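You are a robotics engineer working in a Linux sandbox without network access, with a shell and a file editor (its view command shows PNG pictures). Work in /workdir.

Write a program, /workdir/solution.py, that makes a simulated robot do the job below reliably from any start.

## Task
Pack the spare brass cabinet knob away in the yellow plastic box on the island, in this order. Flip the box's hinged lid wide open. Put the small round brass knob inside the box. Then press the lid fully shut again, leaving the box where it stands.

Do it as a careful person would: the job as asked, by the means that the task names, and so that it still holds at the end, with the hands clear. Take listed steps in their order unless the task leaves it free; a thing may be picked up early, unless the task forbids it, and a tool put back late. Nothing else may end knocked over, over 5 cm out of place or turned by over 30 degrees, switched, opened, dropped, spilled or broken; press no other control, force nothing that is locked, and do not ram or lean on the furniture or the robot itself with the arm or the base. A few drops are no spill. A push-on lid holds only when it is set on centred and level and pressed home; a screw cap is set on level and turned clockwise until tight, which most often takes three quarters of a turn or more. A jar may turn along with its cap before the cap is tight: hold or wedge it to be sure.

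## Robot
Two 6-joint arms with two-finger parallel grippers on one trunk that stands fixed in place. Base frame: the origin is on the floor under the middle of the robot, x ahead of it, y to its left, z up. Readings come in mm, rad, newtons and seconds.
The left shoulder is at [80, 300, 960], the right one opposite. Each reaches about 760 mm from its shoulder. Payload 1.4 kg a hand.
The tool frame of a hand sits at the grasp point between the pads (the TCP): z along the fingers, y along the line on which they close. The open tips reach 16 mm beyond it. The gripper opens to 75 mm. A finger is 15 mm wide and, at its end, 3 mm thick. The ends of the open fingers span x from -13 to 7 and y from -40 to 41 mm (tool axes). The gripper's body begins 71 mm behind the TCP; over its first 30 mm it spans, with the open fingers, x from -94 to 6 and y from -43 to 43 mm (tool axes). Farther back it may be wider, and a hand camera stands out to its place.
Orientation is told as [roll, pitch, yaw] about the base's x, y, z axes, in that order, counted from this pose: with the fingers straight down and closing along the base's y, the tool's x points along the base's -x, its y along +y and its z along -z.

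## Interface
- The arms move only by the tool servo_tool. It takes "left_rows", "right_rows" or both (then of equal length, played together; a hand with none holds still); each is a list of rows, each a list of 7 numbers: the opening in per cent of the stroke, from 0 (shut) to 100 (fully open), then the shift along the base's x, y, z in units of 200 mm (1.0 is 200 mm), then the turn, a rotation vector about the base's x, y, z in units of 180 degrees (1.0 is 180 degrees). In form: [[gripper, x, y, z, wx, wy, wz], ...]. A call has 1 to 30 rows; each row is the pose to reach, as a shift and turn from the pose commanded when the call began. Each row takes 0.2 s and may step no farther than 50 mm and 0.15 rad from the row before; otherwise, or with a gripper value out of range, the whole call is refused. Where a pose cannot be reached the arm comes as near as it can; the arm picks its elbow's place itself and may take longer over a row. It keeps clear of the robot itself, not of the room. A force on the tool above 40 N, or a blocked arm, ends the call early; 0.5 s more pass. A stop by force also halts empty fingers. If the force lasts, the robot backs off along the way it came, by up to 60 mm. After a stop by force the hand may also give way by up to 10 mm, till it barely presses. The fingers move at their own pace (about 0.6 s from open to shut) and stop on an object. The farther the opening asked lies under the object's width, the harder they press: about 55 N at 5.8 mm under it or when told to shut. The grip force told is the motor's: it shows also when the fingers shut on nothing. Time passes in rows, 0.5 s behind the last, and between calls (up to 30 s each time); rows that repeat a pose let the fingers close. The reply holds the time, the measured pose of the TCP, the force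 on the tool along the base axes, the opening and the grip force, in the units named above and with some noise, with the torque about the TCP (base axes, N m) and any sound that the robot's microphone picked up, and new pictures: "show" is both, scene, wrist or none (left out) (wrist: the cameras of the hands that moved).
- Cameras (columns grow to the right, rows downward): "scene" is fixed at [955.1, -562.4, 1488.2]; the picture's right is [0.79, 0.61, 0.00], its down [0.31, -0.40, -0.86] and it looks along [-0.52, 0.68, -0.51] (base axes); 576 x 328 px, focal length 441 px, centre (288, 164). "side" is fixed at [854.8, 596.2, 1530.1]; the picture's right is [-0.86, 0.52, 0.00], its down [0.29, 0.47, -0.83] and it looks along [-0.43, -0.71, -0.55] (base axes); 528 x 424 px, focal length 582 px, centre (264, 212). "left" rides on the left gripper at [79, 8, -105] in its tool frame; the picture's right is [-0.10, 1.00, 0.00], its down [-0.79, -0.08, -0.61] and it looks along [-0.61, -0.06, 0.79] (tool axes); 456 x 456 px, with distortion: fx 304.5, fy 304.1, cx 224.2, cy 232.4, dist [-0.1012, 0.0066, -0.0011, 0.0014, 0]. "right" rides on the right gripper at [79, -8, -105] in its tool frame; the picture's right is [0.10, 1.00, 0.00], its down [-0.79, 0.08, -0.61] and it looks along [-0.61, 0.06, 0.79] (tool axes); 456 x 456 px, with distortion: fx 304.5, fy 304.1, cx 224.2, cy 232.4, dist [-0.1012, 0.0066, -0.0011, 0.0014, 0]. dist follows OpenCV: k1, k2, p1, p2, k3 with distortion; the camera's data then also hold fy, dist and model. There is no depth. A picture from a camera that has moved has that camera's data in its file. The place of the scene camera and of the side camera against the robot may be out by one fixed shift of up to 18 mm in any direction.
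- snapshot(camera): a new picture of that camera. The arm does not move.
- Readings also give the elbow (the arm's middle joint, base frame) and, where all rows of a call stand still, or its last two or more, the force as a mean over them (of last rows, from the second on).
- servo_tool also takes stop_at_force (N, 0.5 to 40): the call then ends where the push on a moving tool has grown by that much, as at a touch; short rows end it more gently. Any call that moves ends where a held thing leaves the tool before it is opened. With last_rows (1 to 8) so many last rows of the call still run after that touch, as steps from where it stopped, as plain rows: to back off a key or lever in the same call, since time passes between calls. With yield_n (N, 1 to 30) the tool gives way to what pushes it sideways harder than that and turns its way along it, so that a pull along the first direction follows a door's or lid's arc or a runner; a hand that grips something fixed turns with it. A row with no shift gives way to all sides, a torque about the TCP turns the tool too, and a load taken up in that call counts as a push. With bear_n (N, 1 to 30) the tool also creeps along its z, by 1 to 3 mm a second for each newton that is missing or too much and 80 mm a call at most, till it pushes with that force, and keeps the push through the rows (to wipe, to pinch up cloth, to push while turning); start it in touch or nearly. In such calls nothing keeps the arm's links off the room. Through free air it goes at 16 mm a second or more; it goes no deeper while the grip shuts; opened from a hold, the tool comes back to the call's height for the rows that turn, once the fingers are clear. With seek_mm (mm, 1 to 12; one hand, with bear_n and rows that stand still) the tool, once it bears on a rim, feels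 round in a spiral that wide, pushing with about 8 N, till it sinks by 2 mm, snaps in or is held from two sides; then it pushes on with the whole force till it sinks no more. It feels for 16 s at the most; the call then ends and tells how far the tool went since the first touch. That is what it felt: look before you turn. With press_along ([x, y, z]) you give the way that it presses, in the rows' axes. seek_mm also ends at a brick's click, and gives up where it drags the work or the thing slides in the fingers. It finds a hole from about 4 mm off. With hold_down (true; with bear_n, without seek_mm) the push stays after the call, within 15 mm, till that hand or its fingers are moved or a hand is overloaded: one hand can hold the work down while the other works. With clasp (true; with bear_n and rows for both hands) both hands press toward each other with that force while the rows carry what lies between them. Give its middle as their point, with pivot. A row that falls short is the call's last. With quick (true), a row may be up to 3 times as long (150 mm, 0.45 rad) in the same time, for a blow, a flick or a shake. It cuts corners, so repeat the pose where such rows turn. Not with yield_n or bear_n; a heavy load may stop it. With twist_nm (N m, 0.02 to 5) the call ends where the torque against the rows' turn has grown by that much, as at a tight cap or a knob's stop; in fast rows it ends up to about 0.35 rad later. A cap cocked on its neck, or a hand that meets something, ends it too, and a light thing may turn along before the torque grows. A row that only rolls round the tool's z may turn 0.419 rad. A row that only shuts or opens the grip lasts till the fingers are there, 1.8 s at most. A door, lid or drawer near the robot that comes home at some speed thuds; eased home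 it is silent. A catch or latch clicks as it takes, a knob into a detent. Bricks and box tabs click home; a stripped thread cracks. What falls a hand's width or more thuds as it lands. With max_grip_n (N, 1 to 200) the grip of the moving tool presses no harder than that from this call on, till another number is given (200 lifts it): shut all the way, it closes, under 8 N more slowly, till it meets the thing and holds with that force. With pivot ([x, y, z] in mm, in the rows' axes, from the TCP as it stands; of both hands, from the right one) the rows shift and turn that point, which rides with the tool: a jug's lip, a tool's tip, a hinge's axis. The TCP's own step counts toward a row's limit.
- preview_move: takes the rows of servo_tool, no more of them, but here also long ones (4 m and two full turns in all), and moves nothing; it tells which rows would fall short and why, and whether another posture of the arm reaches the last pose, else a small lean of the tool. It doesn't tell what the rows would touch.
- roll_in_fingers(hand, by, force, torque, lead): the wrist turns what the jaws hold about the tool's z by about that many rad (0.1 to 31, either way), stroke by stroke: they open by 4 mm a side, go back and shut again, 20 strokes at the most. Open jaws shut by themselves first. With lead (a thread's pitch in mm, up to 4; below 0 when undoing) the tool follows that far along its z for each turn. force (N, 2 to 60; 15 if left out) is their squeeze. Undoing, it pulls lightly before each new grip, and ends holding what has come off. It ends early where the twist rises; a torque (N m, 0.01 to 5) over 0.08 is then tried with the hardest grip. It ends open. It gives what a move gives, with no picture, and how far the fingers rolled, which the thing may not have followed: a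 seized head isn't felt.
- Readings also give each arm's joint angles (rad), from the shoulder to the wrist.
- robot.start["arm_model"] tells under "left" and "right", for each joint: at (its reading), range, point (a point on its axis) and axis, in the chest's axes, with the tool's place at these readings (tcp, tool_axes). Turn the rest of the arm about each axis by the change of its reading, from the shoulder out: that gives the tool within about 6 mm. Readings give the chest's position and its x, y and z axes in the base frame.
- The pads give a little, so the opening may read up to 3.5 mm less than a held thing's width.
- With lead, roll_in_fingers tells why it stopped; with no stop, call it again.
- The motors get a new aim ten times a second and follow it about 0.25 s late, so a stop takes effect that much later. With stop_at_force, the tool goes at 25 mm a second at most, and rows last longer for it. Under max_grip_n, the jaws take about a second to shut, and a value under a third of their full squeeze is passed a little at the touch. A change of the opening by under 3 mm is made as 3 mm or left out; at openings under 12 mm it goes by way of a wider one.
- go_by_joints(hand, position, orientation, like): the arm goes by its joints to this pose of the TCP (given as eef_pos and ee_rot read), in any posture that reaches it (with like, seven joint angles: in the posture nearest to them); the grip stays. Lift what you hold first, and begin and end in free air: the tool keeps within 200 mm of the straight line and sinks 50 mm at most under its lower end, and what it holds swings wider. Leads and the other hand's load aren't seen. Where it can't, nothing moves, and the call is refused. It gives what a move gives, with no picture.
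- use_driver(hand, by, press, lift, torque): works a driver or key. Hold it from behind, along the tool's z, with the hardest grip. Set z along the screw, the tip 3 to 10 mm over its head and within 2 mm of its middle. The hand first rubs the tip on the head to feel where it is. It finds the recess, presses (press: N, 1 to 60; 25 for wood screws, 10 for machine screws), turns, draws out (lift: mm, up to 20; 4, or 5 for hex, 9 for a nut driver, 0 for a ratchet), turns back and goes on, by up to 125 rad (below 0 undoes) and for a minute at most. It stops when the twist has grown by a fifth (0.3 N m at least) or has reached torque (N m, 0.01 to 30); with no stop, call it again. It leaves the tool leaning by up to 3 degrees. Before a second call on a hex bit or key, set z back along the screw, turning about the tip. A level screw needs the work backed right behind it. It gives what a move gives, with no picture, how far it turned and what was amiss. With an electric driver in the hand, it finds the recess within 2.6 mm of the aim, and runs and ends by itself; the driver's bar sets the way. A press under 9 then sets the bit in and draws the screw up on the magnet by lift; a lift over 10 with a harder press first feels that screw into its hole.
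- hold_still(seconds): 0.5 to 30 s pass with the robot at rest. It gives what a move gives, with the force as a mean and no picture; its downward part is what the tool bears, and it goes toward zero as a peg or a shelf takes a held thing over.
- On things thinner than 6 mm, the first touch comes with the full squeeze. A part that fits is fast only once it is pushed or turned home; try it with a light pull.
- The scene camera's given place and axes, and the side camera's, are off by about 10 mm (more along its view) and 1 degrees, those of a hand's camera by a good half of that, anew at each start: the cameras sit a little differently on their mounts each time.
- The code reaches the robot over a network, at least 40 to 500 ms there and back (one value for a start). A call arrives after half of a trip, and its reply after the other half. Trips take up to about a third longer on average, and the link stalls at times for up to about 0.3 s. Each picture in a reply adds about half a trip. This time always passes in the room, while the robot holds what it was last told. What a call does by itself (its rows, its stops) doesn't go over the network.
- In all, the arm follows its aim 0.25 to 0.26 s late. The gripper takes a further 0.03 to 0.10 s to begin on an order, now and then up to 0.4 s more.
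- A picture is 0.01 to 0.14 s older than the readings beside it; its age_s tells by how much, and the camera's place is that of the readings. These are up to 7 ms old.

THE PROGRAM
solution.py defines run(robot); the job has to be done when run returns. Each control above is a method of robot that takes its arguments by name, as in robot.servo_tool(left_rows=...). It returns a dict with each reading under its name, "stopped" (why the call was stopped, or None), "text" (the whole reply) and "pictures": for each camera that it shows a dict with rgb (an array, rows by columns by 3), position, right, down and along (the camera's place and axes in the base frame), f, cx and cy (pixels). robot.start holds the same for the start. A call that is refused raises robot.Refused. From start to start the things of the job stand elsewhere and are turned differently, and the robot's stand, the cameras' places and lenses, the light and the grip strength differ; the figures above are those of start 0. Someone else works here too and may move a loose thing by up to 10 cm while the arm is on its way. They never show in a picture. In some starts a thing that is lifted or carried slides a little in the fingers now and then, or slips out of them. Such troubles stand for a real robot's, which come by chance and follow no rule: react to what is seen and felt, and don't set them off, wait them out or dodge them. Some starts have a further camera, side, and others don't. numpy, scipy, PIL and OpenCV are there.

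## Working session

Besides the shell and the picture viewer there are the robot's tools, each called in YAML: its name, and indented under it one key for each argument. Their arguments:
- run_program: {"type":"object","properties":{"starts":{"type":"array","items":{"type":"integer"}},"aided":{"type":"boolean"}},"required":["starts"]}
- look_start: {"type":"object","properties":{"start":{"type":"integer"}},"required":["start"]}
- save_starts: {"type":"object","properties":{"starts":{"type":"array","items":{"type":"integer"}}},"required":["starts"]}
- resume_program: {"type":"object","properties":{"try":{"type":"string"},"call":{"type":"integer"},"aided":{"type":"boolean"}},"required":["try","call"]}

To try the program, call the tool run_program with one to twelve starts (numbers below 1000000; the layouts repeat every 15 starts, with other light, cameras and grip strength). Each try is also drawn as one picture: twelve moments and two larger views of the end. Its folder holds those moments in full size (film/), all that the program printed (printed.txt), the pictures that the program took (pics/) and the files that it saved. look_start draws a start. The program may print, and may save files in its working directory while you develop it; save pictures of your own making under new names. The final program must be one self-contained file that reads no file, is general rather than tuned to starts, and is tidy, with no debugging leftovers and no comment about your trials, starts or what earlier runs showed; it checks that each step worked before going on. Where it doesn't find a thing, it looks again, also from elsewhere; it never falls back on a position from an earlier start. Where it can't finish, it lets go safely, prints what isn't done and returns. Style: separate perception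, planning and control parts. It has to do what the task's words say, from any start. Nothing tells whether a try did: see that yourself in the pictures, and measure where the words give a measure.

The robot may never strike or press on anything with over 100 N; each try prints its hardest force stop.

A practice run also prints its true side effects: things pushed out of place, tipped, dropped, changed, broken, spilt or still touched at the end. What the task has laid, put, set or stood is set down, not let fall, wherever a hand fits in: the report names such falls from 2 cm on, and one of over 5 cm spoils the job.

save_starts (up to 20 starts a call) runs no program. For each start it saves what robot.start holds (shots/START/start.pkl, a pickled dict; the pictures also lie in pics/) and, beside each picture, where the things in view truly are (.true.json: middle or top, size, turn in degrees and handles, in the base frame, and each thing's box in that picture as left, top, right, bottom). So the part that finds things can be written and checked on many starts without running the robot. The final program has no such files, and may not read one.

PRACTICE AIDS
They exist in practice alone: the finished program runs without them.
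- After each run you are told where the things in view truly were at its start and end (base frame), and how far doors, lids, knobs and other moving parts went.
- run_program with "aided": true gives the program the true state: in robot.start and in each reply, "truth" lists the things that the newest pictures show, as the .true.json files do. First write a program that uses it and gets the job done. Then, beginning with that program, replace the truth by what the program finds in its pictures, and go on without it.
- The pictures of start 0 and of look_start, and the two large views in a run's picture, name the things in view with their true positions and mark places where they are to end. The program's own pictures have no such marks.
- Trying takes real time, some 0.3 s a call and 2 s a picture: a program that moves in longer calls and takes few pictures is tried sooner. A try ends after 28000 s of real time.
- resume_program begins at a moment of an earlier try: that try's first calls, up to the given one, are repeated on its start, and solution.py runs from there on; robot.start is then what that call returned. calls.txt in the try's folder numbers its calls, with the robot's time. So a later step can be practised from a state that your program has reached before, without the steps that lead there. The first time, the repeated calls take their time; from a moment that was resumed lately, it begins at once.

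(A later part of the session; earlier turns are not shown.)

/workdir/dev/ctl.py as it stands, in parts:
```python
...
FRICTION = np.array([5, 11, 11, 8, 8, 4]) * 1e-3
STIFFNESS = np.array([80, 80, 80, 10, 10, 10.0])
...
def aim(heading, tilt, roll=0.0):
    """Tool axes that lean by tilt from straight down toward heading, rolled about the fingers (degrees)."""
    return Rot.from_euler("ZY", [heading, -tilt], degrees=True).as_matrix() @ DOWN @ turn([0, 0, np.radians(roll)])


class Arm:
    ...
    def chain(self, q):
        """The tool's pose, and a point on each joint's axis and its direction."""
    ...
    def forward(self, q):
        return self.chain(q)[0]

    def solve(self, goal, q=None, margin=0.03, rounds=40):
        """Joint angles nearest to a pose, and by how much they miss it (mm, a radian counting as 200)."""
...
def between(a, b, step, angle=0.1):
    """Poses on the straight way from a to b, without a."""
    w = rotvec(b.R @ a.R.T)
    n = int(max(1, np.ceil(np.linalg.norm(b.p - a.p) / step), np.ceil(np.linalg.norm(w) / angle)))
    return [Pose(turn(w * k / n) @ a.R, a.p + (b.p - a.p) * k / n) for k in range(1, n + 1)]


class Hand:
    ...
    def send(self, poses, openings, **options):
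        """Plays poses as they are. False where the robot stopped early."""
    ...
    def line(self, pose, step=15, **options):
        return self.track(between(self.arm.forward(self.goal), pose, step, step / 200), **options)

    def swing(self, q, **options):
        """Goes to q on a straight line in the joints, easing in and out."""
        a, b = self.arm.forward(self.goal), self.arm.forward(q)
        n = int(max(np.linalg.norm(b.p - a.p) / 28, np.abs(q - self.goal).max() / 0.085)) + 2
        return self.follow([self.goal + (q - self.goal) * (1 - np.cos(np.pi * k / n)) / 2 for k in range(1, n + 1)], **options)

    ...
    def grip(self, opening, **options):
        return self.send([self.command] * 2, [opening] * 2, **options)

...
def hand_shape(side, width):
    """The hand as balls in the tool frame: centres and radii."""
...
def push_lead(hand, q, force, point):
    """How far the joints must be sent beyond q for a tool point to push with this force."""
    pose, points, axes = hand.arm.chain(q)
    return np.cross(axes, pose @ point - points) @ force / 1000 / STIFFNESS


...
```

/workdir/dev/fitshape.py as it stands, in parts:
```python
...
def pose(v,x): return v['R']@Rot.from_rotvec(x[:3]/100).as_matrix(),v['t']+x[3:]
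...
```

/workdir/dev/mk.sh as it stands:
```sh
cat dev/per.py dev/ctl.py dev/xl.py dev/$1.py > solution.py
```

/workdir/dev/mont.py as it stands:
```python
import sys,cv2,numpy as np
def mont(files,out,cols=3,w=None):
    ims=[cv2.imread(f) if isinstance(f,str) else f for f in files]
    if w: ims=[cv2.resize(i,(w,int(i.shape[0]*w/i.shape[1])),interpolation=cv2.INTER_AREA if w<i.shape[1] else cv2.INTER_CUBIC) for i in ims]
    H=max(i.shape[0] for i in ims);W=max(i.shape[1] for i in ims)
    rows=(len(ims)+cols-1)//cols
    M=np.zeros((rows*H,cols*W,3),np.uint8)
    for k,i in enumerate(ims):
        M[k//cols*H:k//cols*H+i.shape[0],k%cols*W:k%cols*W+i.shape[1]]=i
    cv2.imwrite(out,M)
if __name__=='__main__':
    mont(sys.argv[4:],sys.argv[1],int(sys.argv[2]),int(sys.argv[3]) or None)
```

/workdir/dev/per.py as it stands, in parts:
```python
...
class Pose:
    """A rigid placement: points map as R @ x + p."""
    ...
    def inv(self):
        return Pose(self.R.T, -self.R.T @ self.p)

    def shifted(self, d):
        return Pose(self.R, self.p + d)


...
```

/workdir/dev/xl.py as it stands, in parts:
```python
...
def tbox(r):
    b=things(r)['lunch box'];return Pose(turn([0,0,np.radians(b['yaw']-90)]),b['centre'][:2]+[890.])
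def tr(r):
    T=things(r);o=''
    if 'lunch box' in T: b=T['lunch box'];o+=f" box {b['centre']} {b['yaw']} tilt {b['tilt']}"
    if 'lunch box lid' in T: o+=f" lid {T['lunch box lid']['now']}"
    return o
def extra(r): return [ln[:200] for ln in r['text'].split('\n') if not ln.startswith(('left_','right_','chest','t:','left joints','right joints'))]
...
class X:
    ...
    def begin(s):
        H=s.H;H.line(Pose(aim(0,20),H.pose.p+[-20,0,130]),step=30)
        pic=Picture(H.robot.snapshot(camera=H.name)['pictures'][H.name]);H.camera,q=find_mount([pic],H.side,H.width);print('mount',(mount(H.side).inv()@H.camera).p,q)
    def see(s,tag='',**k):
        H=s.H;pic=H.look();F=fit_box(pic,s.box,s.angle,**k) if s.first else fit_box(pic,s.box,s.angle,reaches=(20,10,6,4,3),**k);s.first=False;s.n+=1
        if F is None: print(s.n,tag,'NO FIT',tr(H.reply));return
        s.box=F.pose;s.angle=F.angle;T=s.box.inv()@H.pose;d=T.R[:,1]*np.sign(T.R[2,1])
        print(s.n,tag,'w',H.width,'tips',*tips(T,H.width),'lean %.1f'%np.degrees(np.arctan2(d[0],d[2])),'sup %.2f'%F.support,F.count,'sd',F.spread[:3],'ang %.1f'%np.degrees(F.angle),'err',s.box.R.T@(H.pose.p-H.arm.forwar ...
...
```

run_program:
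  starts: [6]
  aided: true

```text
start 6: the program ran to its end; ended at 70 s after 38 calls; force stops 0; side effects: none; picture: runs/015_start6/film.png
truly, at the start (base frame, mm): lunch box lid middle [514.0, 68.0, 957.0], turned to -0.0 degrees (shut 0.0, open 105.0); brass cabinet knob middle [486.0, -128.0, 903.0], turned 54.0 degrees; lunch box middle [515.0, 65.0, 911.0], turned -163.0 degrees; shelf edge with loose banding middle [710.0, 300.0, 899.0], turned 90.0 degrees; undrilled drawer front middle [740.0, -370.0, 899.0], turned 88.0 degrees
truly, at the end (base frame, mm): lunch box lid middle [521.0, 44.0, 957.0], turned to -0.0 degrees (shut 0.0, open 105.0); brass cabinet knob middle [486.0, -128.0, 903.0], turned 54.0 degrees; lunch box middle [522.0, 41.0, 912.0], turned -163.0 degrees; patched filler panel middle [740.0, -20.0, 899.0], turned 92.0 degrees; shelf edge with loose banding middle [710.0, 300.0, 899.0], turned 90.0 degrees; cabinet bar pull middle [880.0, 0.0, 896.0], turned 90.0 degrees; cabinet bar pull middle [925.0, 0.0, 896.0], turned 93.0 degrees; undrilled drawer front middle [740.0, -370.0, 899.0], turned 88.0 degrees; drawer bottom on its frame middle [900.0, 320.0, 901.0], turned 90.0 degrees
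truly, parts that move: lunch box lid turns from 0 (shut) to 105 (open) degrees: -0 at the start, -0 to -0 on the way, -0 at the end
 F [ 2.  -1.3 -0.1] M [-0.4 -0.5  0.5] Fb [-3.9  3.5 17.3]  box [515.0, 65.0, 912.0] -163.0 tilt 0 lid -0.0
N8 A [ 65.7 -31.5  31.9] B [67.5  6.1 37.1] back [-22.3 -15.1  61.9] F [ 5.7 -4.6  0.1] M [ 0.8 -1.2  0.7] Fb [-2.8  0.9 15.8]  box [515.0, 65.0, 912.0] -163.0 tilt 0 lid -0.0
N11 A [ 65.1 -30.8  31.7] B [67.   6.8 36.9] back [-19.3 -16.4  62.5] F [ 8.9 -1.3 -0.7] M [ 0.5 -1.2  1.6] Fb [-4.4  1.6 14.2]  box [515.0, 65.0, 912.0] -163.0 tilt 0 lid -0.0
N14 A [ 58.  -26.   35.6] B [60.8 11.5 40.7] back [-5.3 -9.9 67.5] F [ 9.   4.9 -1.4] M [ 0.6 -1.9  2.1] Fb [-4.6  3.7 14.9]  box [516.0, 59.0, 912.0] -165.0 tilt 0 lid -0.0
F3 U0 A [ 57.8 -27.   35.5] B [60.4 10.6 40.6] back [-5.5 -7.8 62. ] F [ 8.8 -1.9  0.9] M [ 0.4 -1.9  2.1] Fb [-4.8  3.7 13.7]  box [516.0, 58.0, 912.0] -165.0 tilt 0 lid -0.0
F4 U2 A [ 57.5 -25.6  36.1] B [60.1 12.  41.5] back [-5.4 -7.7 62. ] F [ 9.6  2.3 -2.1] M [-0.5 -2.5  1.5] Fb [-5.4  2.4 14.1]  box [516.0, 58.0, 912.0] -165.0 tilt 0 lid -0.0
F4 U5 A [ 54.2 -23.8  38.2] B [57.2 13.7 43.4] back [-4.5 -5.6 62.4] F [ 8.3 -5.5 -4.8] M [-0.4 -1.6  0.7] Fb [-5.   3.  14.4]  box [516.0, 54.0, 912.0] -164.0 tilt 0 lid -0.0
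F6 U6 A [ 53.3 -23.5  38.7] B [56.3 13.9 44.1] back [-4.3 -5.5 62.4] F [ 8.2  2.8 -9.7] M [-2.4 -1.3  1. ] Fb [-4.5  3.5 13.2]  box [516.0, 53.0, 912.0] -164.0 tilt 0 lid -0.0
F8 U6 A [ 53.2 -23.3  38.3] B [56.2 14.2 43.8] back [-4.3 -5.4 62.3] F [ 8.8  2.7 -7.3] M [-2.2 -2.3  0.7] Fb [-5.5  2.4 14.3]  box [516.0, 53.0, 912.0] -164.0 tilt 0 lid -0.0
F10 U6 A [ 53.2 -23.   38.2] B [56.1 14.4 43.9] back [-4.2 -5.3 62.3] F [ 7.6  0.6 -7.6] M [-3.  -2.7  0.1] Fb [-4.8  2.7 14.5]  box [516.0, 53.0, 912.0] -164.0 tilt 0 lid -0.0
F12 U6 A [ 53.4 -22.9  37.9] B [56.3 14.6 43.7] back [-4.1 -5.1 62.3] F [ 7.4  2.2 -6.4] M [-3.1 -2.7  0.1] Fb [-6.4  3.2 14.1]  box [516.0, 53.0, 912.0] -164.0 tilt 0 lid -0.0
F14 U6 A [ 53.  -22.2  37.7] B [55.8 15.2 43.8] back [-3.9 -4.8 62.3] F [ 8.2  1.3 -6.3] M [-2.8 -3.4  0.1] Fb [-4.8  2.5 14.4]  box [516.0, 52.0, 912.0] -164.0 tilt 0 lid -0.0
F17 U6 A [ 52.3 -21.   37.4] B [54.8 16.4 43.9] back [-4.  -4.4 62.6] F [ 6.8 -0.7 -5.1] M [-3.4 -3.  -0.4] Fb [-4.3  3.2 13.9]  box [516.0, 51.0, 912.0] -163.0 tilt 0 lid -0.0
unloaded A [ 67.2 -22.2  33.6] B [68.  14.7 42.7] back [-32.5 -12.9  58.8] F [-0.6 -2.3 -0.6] M [-0.1  0.4  0. ] Fb [1.4 1.  6.7]  box [522.0, 42.0, 912.0] -163.0 tilt 0 lid -0.0
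 box [522.0, 41.0, 912.0] -163.0 tilt 0 lid -0.0
 box [522.0, 41.0, 912.0] -163.0 tilt 0 lid -0.0
```

```bash
cd /workdir; cat runs/015_start6/printed.txt | cut -c1-200 | sed -n 3,9p; cat dev/stiff.py; python3 dev/mont.py dev/m.png 4 456 $(ls runs/015_start6/pics/*left.png | sed -n '5p;9p;13p') $(ls runs/015_start6/film/* | sed -n '8p')
```

```text
1 far w 35.0 tips [126.3 -33.9  96.3] [128.1   6.6 103.1] lean 14.6 sup 0.90 192 sd [0.2 0.2 0.2] ang 0.0 err [-0.1 -1.   0.1] g 0.1  box [515.0, 65.0, 911.0] -163.0 tilt 0 lid -0.0 
2 near w 35.0 tips [104.4 -36.4  55.7] [105.9   4.2  61.3] lean 14.1 sup 0.88 220 sd [0.2 0.1 0.2] ang 0.0 err [ 0.2  0.3 -1.8] g 0.1  box [515.0, 65.0, 911.0] -163.0 tilt 0 lid -0.0 
(np.float64(0.07629230877237249), -30, 50, 90)
1 bfar w 0.0 tips [-69.9 -12.8 126. ] [-66.4 -14.7 130.5] lean 37.7 sup 0.64 112 sd [0.5 1.4 1.8] ang 0.0 err [ 1.5 -3.7  7.1] g 36.1  box [515.0, 65.0, 911.0] -163.0 tilt 0 lid -0.0 
touch A [ 68.2 -34.5  33.3] B [69.9  3.1 38.2] back [-44.1 -28.2  94.8] F [ 1.1  4.5 -0.4] M [-0.1  0.4 -0.5] Fb [-0.9  8.2 -2. ]  box [515.0, 65.0, 912.0] -163.0 tilt 0 lid -0.0
P A [ 69.2 -34.9  33.5] B [70.8  2.8 38.4] back [-48.  -22.1  58.8] F [ 0.6 -0.3  0.4] M [ 0.  -0.2 -0.1] Fb [-0.5  2.1 15.4]  box [515.0, 65.0, 912.0] -163.0 tilt 0 lid -0.0
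N4 A [ 67.2 -33.1  33.3] B [69.   4.6 38.2] back [-46.2 -23.4  61.4] F [ 2.  -1.3 -0.1] M [-0.4 -0.5  0.5] Fb [-3.9  3.5 17.3]  box [515.0, 65.0, 912.0] -163.0 tilt 0 lid -0.0
import sys,pickle;sys.path.insert(0,'dev')
from kin import *
np.set_printoptions(suppress=True,linewidth=200,precision=3)
d=pickle.load(open('shots/13/start.pkl','rb'))
log=pickle.load(open(sys.argv[1],'rb'))
for r in log:
    h,p,R=r['cmd'];a=Arm(d,h);q=np.array(r[h+'_joint angles'])[J]
    qc,e=a.ik(p,R,q,margin=0)
    pp,RR,P,A=a.fk(q,True);Jm=np.vstack([np.cross(A,pp-P).T/1000,A.T])
    tau=Jm.T@np.r_[r[h+'_wrist_force'],r[h+'_wrist_torque']]
    print(h[0],q-qc,tau.round(2),(tau/(q-qc)).round(0))
```

View /workdir/dev/m.png

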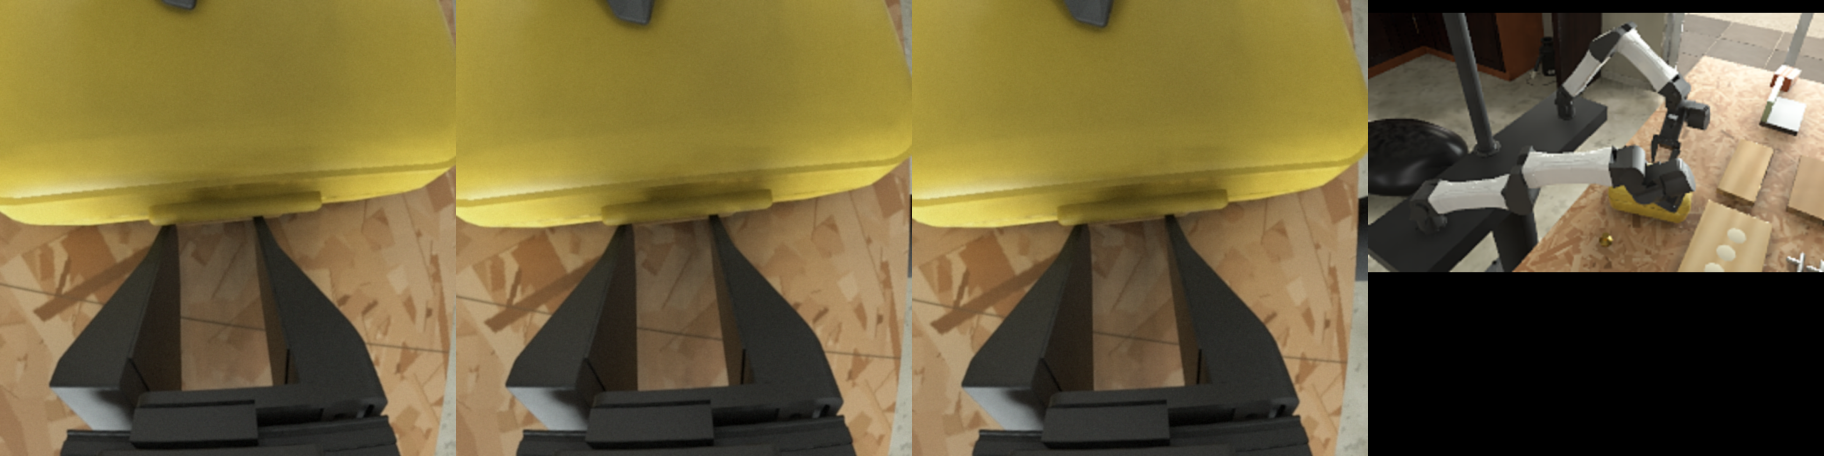

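```bash
cd /workdir; for e in e3 e4 e5; do echo "--- $e"; cat dev/$e.py; done; for r in 007 008; do echo "-- $r"; tail -n 14 runs/${r}_start13/printed.txt | cut -c1-190; done
```

```text
--- e3
def run(robot):
    log=[];L=Hand(robot,'left',log);Rr=Hand(robot,'right',log)
    c,n,u,Z=frame(robot.start)
    head=np.degrees(np.arctan2(-n[1],-n[0]))
    L.line(L.p+[-20,0,110],tool(0,15),step=30)
    R=tool(head,88,90);tip=np.array([0,-37.5,16])
    L.joint(c+n*110+Z*60-R@tip,R)
    settle(L,c+n*90+Z*35-R@tip,R)
    settle(L,c+n*66.5+Z*35-R@tip,R,show='wrist')
    for z in range(50,110,4):
        p=c+n*(66.5-max(0,z-60)*0.1)+Z*z-R@tip+L.off
        L.play([((L.p+p)/2,R),(p,R),(p,R),(p,R)],show='wrist' if z%8==2 else 'none')
        pm,Rm=L.meas();t=pm+Rm@tip-c;print('     tip',round(t@n,1),round(t[2],1),L.r['left_wrist_torque'])
    pickle.dump(log,open('log.pkl','wb'))
--- e4
def run(robot):
    log=[];L=Hand(robot,'left',log);Rr=Hand(robot,'right',log)
    c,n,u,Z=frame(robot.start)
    Rr.line(Rr.p+[-20,0,110],tool(0,15),step=30,g=0)
    R=tool(0,20);p0=np.array([560,-300,905.])
    Rr.joint(p0+Z*30,R)
    for d in [[0,0,0],[0,0,-15],[0,0,-30],[0,0,-45],[0,0,-60],[0,15,-60],[0,30,-60],[0,45,-60],[0,60,-60],[0,80,-60],[0,100,-60],[0,120,-60],[0,140,-60],[0,100,-60],[0,60,-60],[0,60,-30],[0,60,30]]:
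        still(Rr,p0+d,R)
    Rr.joint(np.array([400,-300,1000.]),tool(0,15))
    # push the box at its left end with the side of the finger
    head=np.degrees(np.arctan2(-n[1],-n[0]))
    L.line(L.p+[-20,0,110],tool(0,15),step=30,g=0)
    R=tool(head-25,45);tip=np.array([0,0,16.])
    L.joint(c-u*160+Z*100-R@tip,R)
    for d in range(160,60,-6):
        still(L,c-u*d+Z*30-R@tip,R,step=6)
    pickle.dump(log,open('log.pkl','wb'))
--- e5
def run(robot):
    log=[];L=Hand(robot,'left',log);Rr=Hand(robot,'right',log)
    c,n,u,Z=frame(robot.start)
    head=np.degrees(np.arctan2(-n[1],-n[0]))
    L.line(L.p+[-20,0,110],tool(0,15),step=30,g=17)
    R=tool(head,98,-90);tip=np.array([0,6.4,16]);up=np.array([0,-6.4,16])
    L.joint(c+n*110+Z*70-R@tip,R)
    settle(L,c+n*90+Z*26-R@tip,R,show='both')
    tipinfo(L,c,n,u,[tip,up])
    for d,z in [(75,26),(70,26),(66,26),(62,28),(60,34),(60,40)]:
        still(L,c+n*d+Z*z-R@tip+L.off,R,n=1,step=3,show='wrist');tipinfo(L,c,n,u,[tip,up])
    for g in [22,27,32,37,45]:
        L.g=g;still(L,L.p+Z*2,R,n=2,show='wrist');tipinfo(L,c,n,u,[np.array([0,s*g*.375,16]) for s in (1,-1)])
    pickle.dump(log,open('log.pkl','wb'))
-- 007
26  left t 47.1 cmd [648.5 217.4 931.3] err [ -2.6   2.2 -10.3] [-0.1  0.8 -0. ] F [9.0, -0.3, 1.8] w 0.0 None  box [591.0, 82.0, 911.0] -117.0 tilt 0 lid -0.0
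27  left t 48.5 cmd [645.8 212.1 931.3] err [-2.2  2.9 -9.6] [-0.1  0.8  0.1] F [7.4, 0.6, 0.3] w 0.0 None  box [591.0, 82.0, 911.0] -117.0 tilt 0 lid -0.0
28  left t 50.2 cmd [643.1 206.7 931.3] err [-1.7  3.5 -9.4] [-0.1  0.7  0.1] F [7.7, 0.8, 2.1] w 0.0 None  box [591.0, 82.0, 911.0] -117.0 tilt 0 lid -0.0
29  left t 51.6 cmd [640.3 201.4 931.3] err [-1.5  1.5 -9.4] [-0.1  0.7 -0. ] F [9.0, -0.2, 1.4] w 0.0 None  box [591.0, 82.0, 911.0] -117.0 tilt 0 lid -0.0
30  left t 53.2 cmd [637.6 196.1 931.3] err [-1.7  2.7 -9.5] [-0.1  0.8  0.1] F [8.7, 0.6, 1.1] w 0.0 None  box [591.0, 82.0, 911.0] -117.0 tilt 0 lid -0.0
31  left t 54.7 cmd [634.9 190.7 931.3] err [-1.6  2.6 -9. ] [-0.1  0.7 -0. ] F [8.3, 1.1, 0.8] w 0.0 None  box [591.0, 82.0, 911.0] -117.0 tilt 0 lid -0.0
32  left t 56.3 cmd [632.2 185.4 931.3] err [-2.   3.1 -9.4] [-0.1  0.7 -0. ] F [7.5, 0.1, 0.7] w 0.0 None  box [591.0, 82.0, 911.0] -117.0 tilt 0 lid -0.0
33  left t 57.8 cmd [629.4 180.  931.3] err [ 0.3  6.9 -8.9] [0.3 0.6 0.5] F [8.0, 0.7, 0.2] w 0.0 None  box [591.0, 81.0, 912.0] -117.0 tilt 0 lid -0.0
34  left t 59.4 cmd [626.7 174.7 931.3] err [ 1.   7.5 -7.6] [0.5 0.2 0.6] F [7.5, 1.1, 0.3] w 0.0 None  box [589.0, 77.0, 912.0] -117.0 tilt 0 lid -0.0
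35  left t 60.8 cmd [624.  169.3 931.3] err [ 1.5  6.7 -6.9] [0.5 0.1 0.5] F [8.6, 1.2, 0.7] w 0.0 None  box [586.0, 71.0, 912.0] -117.0 tilt 0 lid -0.0
36  left t 62.5 cmd [621.3 164.  931.3] err [ 1.7  6.3 -6.7] [0.4 0.  0.5] F [8.1, 0.6, 1.6] w 0.0 None  box [583.0, 65.0, 912.0] -117.0 tilt 0 lid -0.0
37  left t 63.9 cmd [618.5 158.6 931.3] err [ 1.9  6.9 -6.3] [0.4 0.  0.5] F [8.4, -0.1, 0.8] w 0.0 None  box [581.0, 61.0, 912.0] -117.0 tilt 0 lid -0.0
38  left t 65.5 cmd [615.8 153.3 931.3] err [ 2.8  7.1 -6.1] [ 0.4 -0.2  0.6] F [7.4, 0.1, 1.0] w 0.0 None  box [579.0, 56.0, 912.0] -117.0 tilt 0 lid -0.0
39  left t 67.0 cmd [613.1 147.9 931.3] err [ 2.9  7.9 -6. ] [ 0.4 -0.2  0.6] F [5.4, -0.3, 0.7] w 0.0 None  box [576.0, 51.0, 912.0] -117.0 tilt 0 lid -0.0
-- 008
9  left t 14.4 cmd [534.6 108.1 883.3] err [-20.7  14.5  80. ] [ 3.1  5.1 -0.8] F [-0.8, 0.6, -2.7] w 13.5 None  box [591.0, 82.0, 911.0] -117.0 tilt 0 lid -0.0
       [(70.9, -1.0, 67.5), (71.4, -0.9, 80.3)] d.n -0.04 grip 0.0
10  left t 15.7 cmd [534.6 108.1 889.3] err [-20.5  14.2  80.6] [ 3.1  5.1 -0.8] F [0.5, 1.5, -3.3] w 13.5 None  box [591.0, 82.0, 911.0] -117.0 tilt 0 lid -0.0
       [(70.6, -0.8, 74.1), (71.1, -0.7, 86.9)] d.n -0.04 grip 0.0
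11  left t 17.0 cmd [534.6 108.1 891.3] err [-20.4  14.2  80.6] [ 3.   5.  -0.8] F [0.5, 0.3, -2.8] w 16.5 None  box [591.0, 82.0, 911.0] -117.0 tilt 0 lid -0.0
       [(70.4, -0.9, 74.3), (71.1, -0.8, 90.8)] d.n -0.04 grip 0.0
12  left t 18.3 cmd [534.6 108.1 893.3] err [-20.6  14.3  80.6] [ 3.   4.9 -0.8] F [0.1, 0.0, -3.4] w 20.5 None  box [591.0, 82.0, 911.0] -117.0 tilt 0 lid -0.0
       [(70.6, -0.9, 74.4), (71.4, -0.8, 94.7)] d.n -0.04 grip 0.1
13  left t 19.6 cmd [534.6 108.1 895.3] err [-20.3  14.3  81.7] [ 3.   5.  -0.8] F [0.2, -0.4, -3.8] w 24.3 None  box [591.0, 82.0, 911.0] -117.0 tilt 0 lid -0.0
       [(70.2, -1.0, 75.6), (71.2, -0.9, 99.6)] d.n -0.04 grip 0.1
14  left t 20.9 cmd [534.6 108.1 897.3] err [-20.5  13.5  82.4] [ 3.   4.9 -0.8] F [0.1, 0.6, -2.4] w 27.3 None  box [591.0, 82.0, 911.0] -117.0 tilt 0 lid -0.0
       [(70.0, -0.2, 76.5), (71.1, -0.1, 104.2)] d.n -0.04 grip 0.0
15  left t 22.2 cmd [534.6 108.1 899.3] err [-20.6  13.7  81. ] [ 3.   4.9 -0.8] F [0.2, 0.6, -2.6] w 33.5 None  box [591.0, 82.0, 911.0] -117.0 tilt 0 lid -0.0
       [(70.0, -0.4, 74.1), (71.4, -0.2, 107.8)] d.n -0.04 grip 0.1
```

```bash
cd /workdir; cat > dev/e13.py <<'EOF'
def run(robot):
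    y=X(robot,'right');B=y.H;y.begin();B.grip(0)
    def test(p,R,P,tag,dist=25,dirn=np.array([0,1.,0]),tips_=None):
        pts,r=hand_shape(-1,B.opening);k=np.where(pts[:,2]==16)[0];W=pts@R.T;k=k[W[k,2].argmin()];pt=pts[k];T=Pose(R,np.array(p)-W[k])
        B.swing(B.arm.solve(T.shifted([0,0,45]))[0]);B.line(T.shifted([0,0,-5]),step=8);q=B.goal
        o=[]
        for F in [(0,P)]+[(f,P) for f in P*np.array([.2,.35,.5,.7,.9,1.1,1.3])]:
            g=B.arm.forward(q+push_lead(B,q,dirn*F[0]+[0,0,-F[1]],pt));ps=between(B.command,g,12,0.05)+[g]*2;B.send(ps,[B.opening]*len(ps))
            f=np.array(B.reply['right_wrist_force']);x=(B.pose@pt)@dirn
            if F[0]==0: x0=x;b0=tbox(B.reply).p;continue
            o.append(f'{x-x0:.0f}/{(tbox(B.reply).p-b0)@dirn:.0f}:{-f@dirn/f[2]:.2f}')
            if x-x0>dist: break
        print(tag,round(f[2],1),*o)
        g=B.pose;ps=between(B.command,g,15,0.06);B.send(ps,[B.opening]*len(ps));B.goal=B.q;B.line(B.pose.shifted([0,0,50]))
    V=[(25,0),(45,0),(45,8),(45,20),(45,180),(25,90),(45,90)]
    for t,ro in V:
        R=aim(0,t,ro if ro<180 else 0) if ro<180 else aim(100,t,0)
        test([470,-330,890],R,10,f'table {t} {ro}')
    for t,ro in [(30,0),(45,0),(45,10),(45,90)]:
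        b=tbox(B.reply);test(b.p+[0,-12,75],aim(38,t,ro),10,f'lid {t} {ro}',dist=14)
EOF
sh dev/mk.sh e13
```

```text
(no output)
```

run_program:
  starts: [6]
  aided: true

```text
start 6: the program ran to its end; ended at 205 s after 123 calls; force stops 0; side effects: none; picture: runs/016_start6/film.png
truly, at the start (base frame, mm): lunch box lid middle [514.0, 68.0, 957.0], turned to -0.0 degrees (shut 0.0, open 105.0); brass cabinet knob middle [486.0, -128.0, 903.0], turned 54.0 degrees; lunch box middle [515.0, 65.0, 911.0], turned -163.0 degrees; shelf edge with loose banding middle [710.0, 300.0, 899.0], turned 90.0 degrees; undrilled drawer front middle [740.0, -370.0, 899.0], turned 88.0 degrees
truly, at the end (base frame, mm): lunch box lid middle [518.0, 111.0, 957.0], turned to -0.0 degrees (shut 0.0, open 105.0); brass cabinet knob middle [486.0, -128.0, 903.0], turned 54.0 degrees; lunch box middle [519.0, 109.0, 912.0], turned -158.0 degrees; patched filler panel middle [740.0, -20.0, 899.0], turned 92.0 degrees; shelf edge with loose banding middle [710.0, 300.0, 899.0], turned 90.0 degrees; cabinet bar pull middle [880.0, 0.0, 896.0], turned 90.0 degrees
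truly, parts that move: lunch box lid turns from 0 (shut) to 105 (open) degrees: -0 at the start, -0 to -0 on the way, -0 at the end
mount [-1.3 -6.8 -1. ] 6.47821093378155
table 25 0 12.4 2/0:0.14 3/0:0.14 3/0:0.33 4/0:0.46 5/0:0.60 6/0:0.73 11/0:0.87
table 45 0 14.3 2/0:0.14 3/0:0.17 3/0:0.28 4/0:0.43 5/0:0.55 6/0:0.64 10/0:0.75
table 45 8 13.9 2/0:0.15 2/0:0.22 3/0:0.34 3/0:0.43 4/0:0.56 5/0:0.62 11/0:0.75
table 45 20 14.3 1/0:0.11 2/0:0.32 3/0:0.28 4/0:0.46 4/0:0.58 5/0:0.70 14/0:0.75
table 45 180 9.0 1/0:0.14 2/0:0.18 3/0:0.47 4/0:0.57 5/0:0.80 18/0:0.60 32/0:0.71
table 25 90 16.5 1/0:0.19 2/0:0.29 3/0:0.37 3/0:0.39 4/0:0.59 7/0:0.78 16/0:0.81
table 45 90 14.5 1/0:0.27 2/0:0.32 2/0:0.32 3/0:0.45 4/0:0.66 8/0:0.76 14/0:0.77
lid 30 0 13.6 2/0:0.69 3/0:0.72 16/13:0.17
lid 45 0 7.9 3/0:0.04 3/0:0.33 11/8:0.37 41/10:0.22
lid 45 10 9.8 3/0:0.60 4/0:0.71 28/10:0.04
lid 45 90 9.0 1/0:-1.50 2/0:-0.43 11/0:0.41 12/0:0.44 30/5:0.27
```

```bash
cd /workdir; cat >> dev/xl.py <<'EOF'
def wrench(H,pt):
    qc=H.arm.solve(H.command,H.q,0)[0];pose,P,A=H.arm.chain(H.q);J=np.vstack([np.cross(A,pose@pt-P).T/1000,A.T])
    tau=STIFFNESS*(qc-H.q);w=1/(STIFFNESS*FRICTION)
    return np.linalg.lstsq(J[:3].T*w[:,None],tau*w,rcond=None)[0]
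def lowtip(R,w,side):
    pts,r=hand_shape(side,w);k=np.where(pts[:,2]==16)[0];W=pts@R.T;return pts[k[W[k,2].argmin()]]
def glide(H,g,n=2,**k):
    ps=between(H.command,g,12,0.05)+[g]*n;H.send(ps,[H.opening]*len(ps),**k)
EOF
cat > dev/e14.py <<'EOF'
def run(robot):
    x=X(robot,'left');H=x.H;x.begin();y=X(robot,'right');B=y.H;y.begin();B.grip(0);H.grip(0)
    c=tbox(robot.start).p
    H.swing(H.arm.solve(Pose(aim(-50,45),c+[-60,130,130]))[0]);x.see('far')
    B.swing(B.arm.solve(Pose(aim(50,45),c+[-100,-130,130]))[0]);y.see('far')
    R=x.box.R.T@aim(-50,55);pt=lowtip(R,0,1);T=x.box@Pose(R,np.array([20,-55,75])-R@pt)
    H.line(T.shifted([0,0,40]));H.line(T.shifted([0,0,-3]),step=6);q=H.goal;glide(H,H.arm.forward(q+push_lead(H,q,np.array([0,0,-25]),pt)));print('pin',wrench(H,pt),x.box.inv()@H.pose@pt,tr(H.reply))
    def test(R,P,tag):
        R=y.box.R.T@R;pt=lowtip(R,0,-1);T=y.box@Pose(R,np.array([-25,45,75])-R@pt);dirn=y.box.R[:,0]
        B.swing(B.arm.solve(T.shifted([0,0,35]))[0]);B.line(T.shifted([0,0,-3]),step=6);q=B.goal
        o=[]
        for f in P*np.array([0,.2,.35,.5,.65,.8,.95,1.1,1.3,1.5]):
            glide(B,B.arm.forward(q+push_lead(B,q,dirn*f+[0,0,-P],pt)),show='wrist' if f==0 else 'none')
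            F=y.box.R.T@wrench(B,pt);p=y.box.inv()@B.pose@pt
            if f==0: p0=p;b0=tbox(B.reply).p
            o.append(f'{p[0]-p0[0]:.0f}/{(tbox(B.reply).p-b0)@dirn:.0f}:{-F[0]/F[2]:.2f}')
            if p[0]-p0[0]>22: break
        print(tag,p0,p,F,*o,*extra(B.reply))
        glide(B,B.pose,0,show='wrist');B.goal=B.q;B.line(B.pose.shifted([0,0,35]))
    for t,ro in [(30,0),(45,0),(45,10),(45,-25),(35,90),(50,90)]: test(aim(50,t,ro),8,f'lid {t} {ro}')
    glide(H,H.pose,0);H.goal=H.q;H.line(H.pose.shifted([0,0,35]))
EOF
sh dev/mk.sh e14
```

```text
(no output)
```

run_program:
  starts: [6]
  aided: true

```text
start 6: the program ran to its end; ended at 114 s after 72 calls; force stops 0; side effects: none; picture: runs/017_start6/film.png
truly, at the start (base frame, mm): lunch box lid middle [514.0, 68.0, 957.0], turned to -0.0 degrees (shut 0.0, open 105.0); brass cabinet knob middle [486.0, -128.0, 903.0], turned 54.0 degrees; lunch box middle [515.0, 65.0, 911.0], turned -163.0 degrees; shelf edge with loose banding middle [710.0, 300.0, 899.0], turned 90.0 degrees; undrilled drawer front middle [740.0, -370.0, 899.0], turned 88.0 degrees
truly, at the end (base frame, mm): lunch box lid middle [497.0, 108.0, 957.0], turned to -0.0 degrees (shut 0.0, open 105.0); brass cabinet knob middle [486.0, -128.0, 903.0], turned 54.0 degrees; lunch box middle [497.0, 105.0, 912.0], turned 179.0 degrees; patched filler panel middle [740.0, -20.0, 899.0], turned 92.0 degrees; shelf edge with loose banding middle [710.0, 300.0, 899.0], turned 90.0 degrees; cabinet bar pull middle [880.0, 0.0, 896.0], turned 90.0 degrees; cabinet bar pull middle [925.0, 0.0, 896.0], turned 93.0 degrees; drawer bottom on its frame middle [900.0, 320.0, 901.0], turned 90.0 degrees
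truly, parts that move: lunch box lid turns from 0 (shut) to 105 (open) degrees: -0 at the start, -0 to -0 on the way, -0 at the end
mount [ 4.6 -7.1  5.2] 6.852506878299614
mount [-1.3 -6.8 -1. ] 6.617847922556259
1 far w 0.0 tips [127.7   9.3 119.7] [125.3  14.8 119.7] lean -89.6 sup 0.99 230 sd [0.3 0.1 0.1] ang 0.0 err [-1.7 -0.6 -0.4] g 39.9  box [515.0, 65.0, 911.0] -163.0 tilt 0 lid -0.0 
1 far w 0.0 tips [-92.3 129.4 109.2] [-97.3 126.1 109.4] lean -88.1 sup 0.80 165 sd [0.3 0.5 0.3] ang 0.0 err [ 1.1  0.4 -0. ] g 40.6  box [515.0, 65.0, 911.0] -163.0 tilt 0 lid -0.0 
pin [-0.2  0.2  0.2] [ 20.  -49.9  71.8]  box [515.0, 65.0, 912.0] -163.0 tilt 0 lid -0.0
lid 30 0 [-29.2  46.7  67.7] [-3.4 52.  67.9] [ 2.4  0.9 -6.3] 0/0:-0.08 3/0:0.14 3/0:0.29 4/0:0.44 13/3:0.46 26/13:0.37 stops so far: 1
lid 45 0 [-28.6  48.8  68. ] [-5.9 58.3 68.6] [ 3.1 -0.  -6.9] 0/0:-0.02 3/0:0.12 4/0:0.27 4/0:0.41 16/8:0.42 23/13:0.45 stops so far: 1
lid 45 10 [-28.8  48.3  68. ] [-6.8 57.7 68.1] [ 3.2 -0.2 -7.1] 0/0:-0.03 3/0:0.14 3/0:0.29 5/0:0.42 16/9:0.40 22/13:0.45 stops so far: 1
lid 45 -25 [-43.7  84.3  24. ] [-17.1  89.9  25.1] [ 1.7 -0.9 -1.7] 0/0:0.13 7/0:0.37 15/0:0.45 19/2:0.70 27/5:0.98 stops so far: 1
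lid 35 90 [-44.3  73.7  29.6] [-18.9  79.2  32.8] [ 1.3 -0.5 -1.7] 0/0:0.25 5/0:0.53 11/0:0.53 18/0:0.63 25/0:0.79 stops so far: 1
lid 50 90 [-44.6  78.6  17. ] [-20.8  89.3  21.3] [ 2.3 -1.9 -2.6] 0/0:0.46 4/0:0.69 10/0:0.80 17/0:0.79 24/0:0.90 stops so far: 1
```

```bash
cd /workdir; ls; ls dev; ls runs; wc -l dev/*.py; cat dev/mk.sh
```

```text
dev
pics
runs
shots
solution.py
start0
col.py
crop.py
ctl.py
e1.py
e10.py
e11.py
e12.py
e13.py
e14.py
e2.py
e3.py
e4.py
e5.py
e6.py
e7.py
e8.py
e9.py
explib.py
fit2.py
fitshape.py
geo.py
kin.py
m.png
m1.png
m2.png
m3.png
mk.sh
mont.py
per.py
reach.py
s1.py
s2.py
stiff.py
t1.py
t2.py
t3.py
t4.py
t5.py
t6.py
t7.py
tr.py
views.pkl
vis0.py
vt.py
xl.py
z.py
002_start1
003_start13
004_start13
005_start13
006_start13
007_start13
008_start13
009_start13
010_start6
011_start13
012_start13
013_start6
014_start6
015_start6
016_start6
017_start6
   11 dev/col.py
   11 dev/crop.py
  192 dev/ctl.py
   10 dev/e1.py
   42 dev/e10.py
   25 dev/e11.py
   26 dev/e12.py
   20 dev/e13.py
   21 dev/e14.py
   15 dev/e2.py
   14 dev/e3.py
   17 dev/e4.py
   14 dev/e5.py
   12 dev/e6.py
   24 dev/e7.py
   10 dev/e8.py
   16 dev/e9.py
   88 dev/explib.py
   95 dev/fit2.py
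   56 dev/fitshape.py
   20 dev/geo.py
   40 dev/kin.py
   12 dev/mont.py
  298 dev/per.py
   12 dev/reach.py
   33 dev/s1.py
   22 dev/s2.py
   11 dev/stiff.py
   12 dev/t1.py
   19 dev/t2.py
   12 dev/t3.py
   41 dev/t4.py
   30 dev/t5.py
    9 dev/t6.py
   10 dev/t7.py
   10 dev/tr.py
   27 dev/vis0.py
   15 dev/vt.py
   91 dev/xl.py
    5 dev/z.py
 1448 total
cat dev/per.py dev/ctl.py dev/xl.py dev/$1.py > solution.py
```

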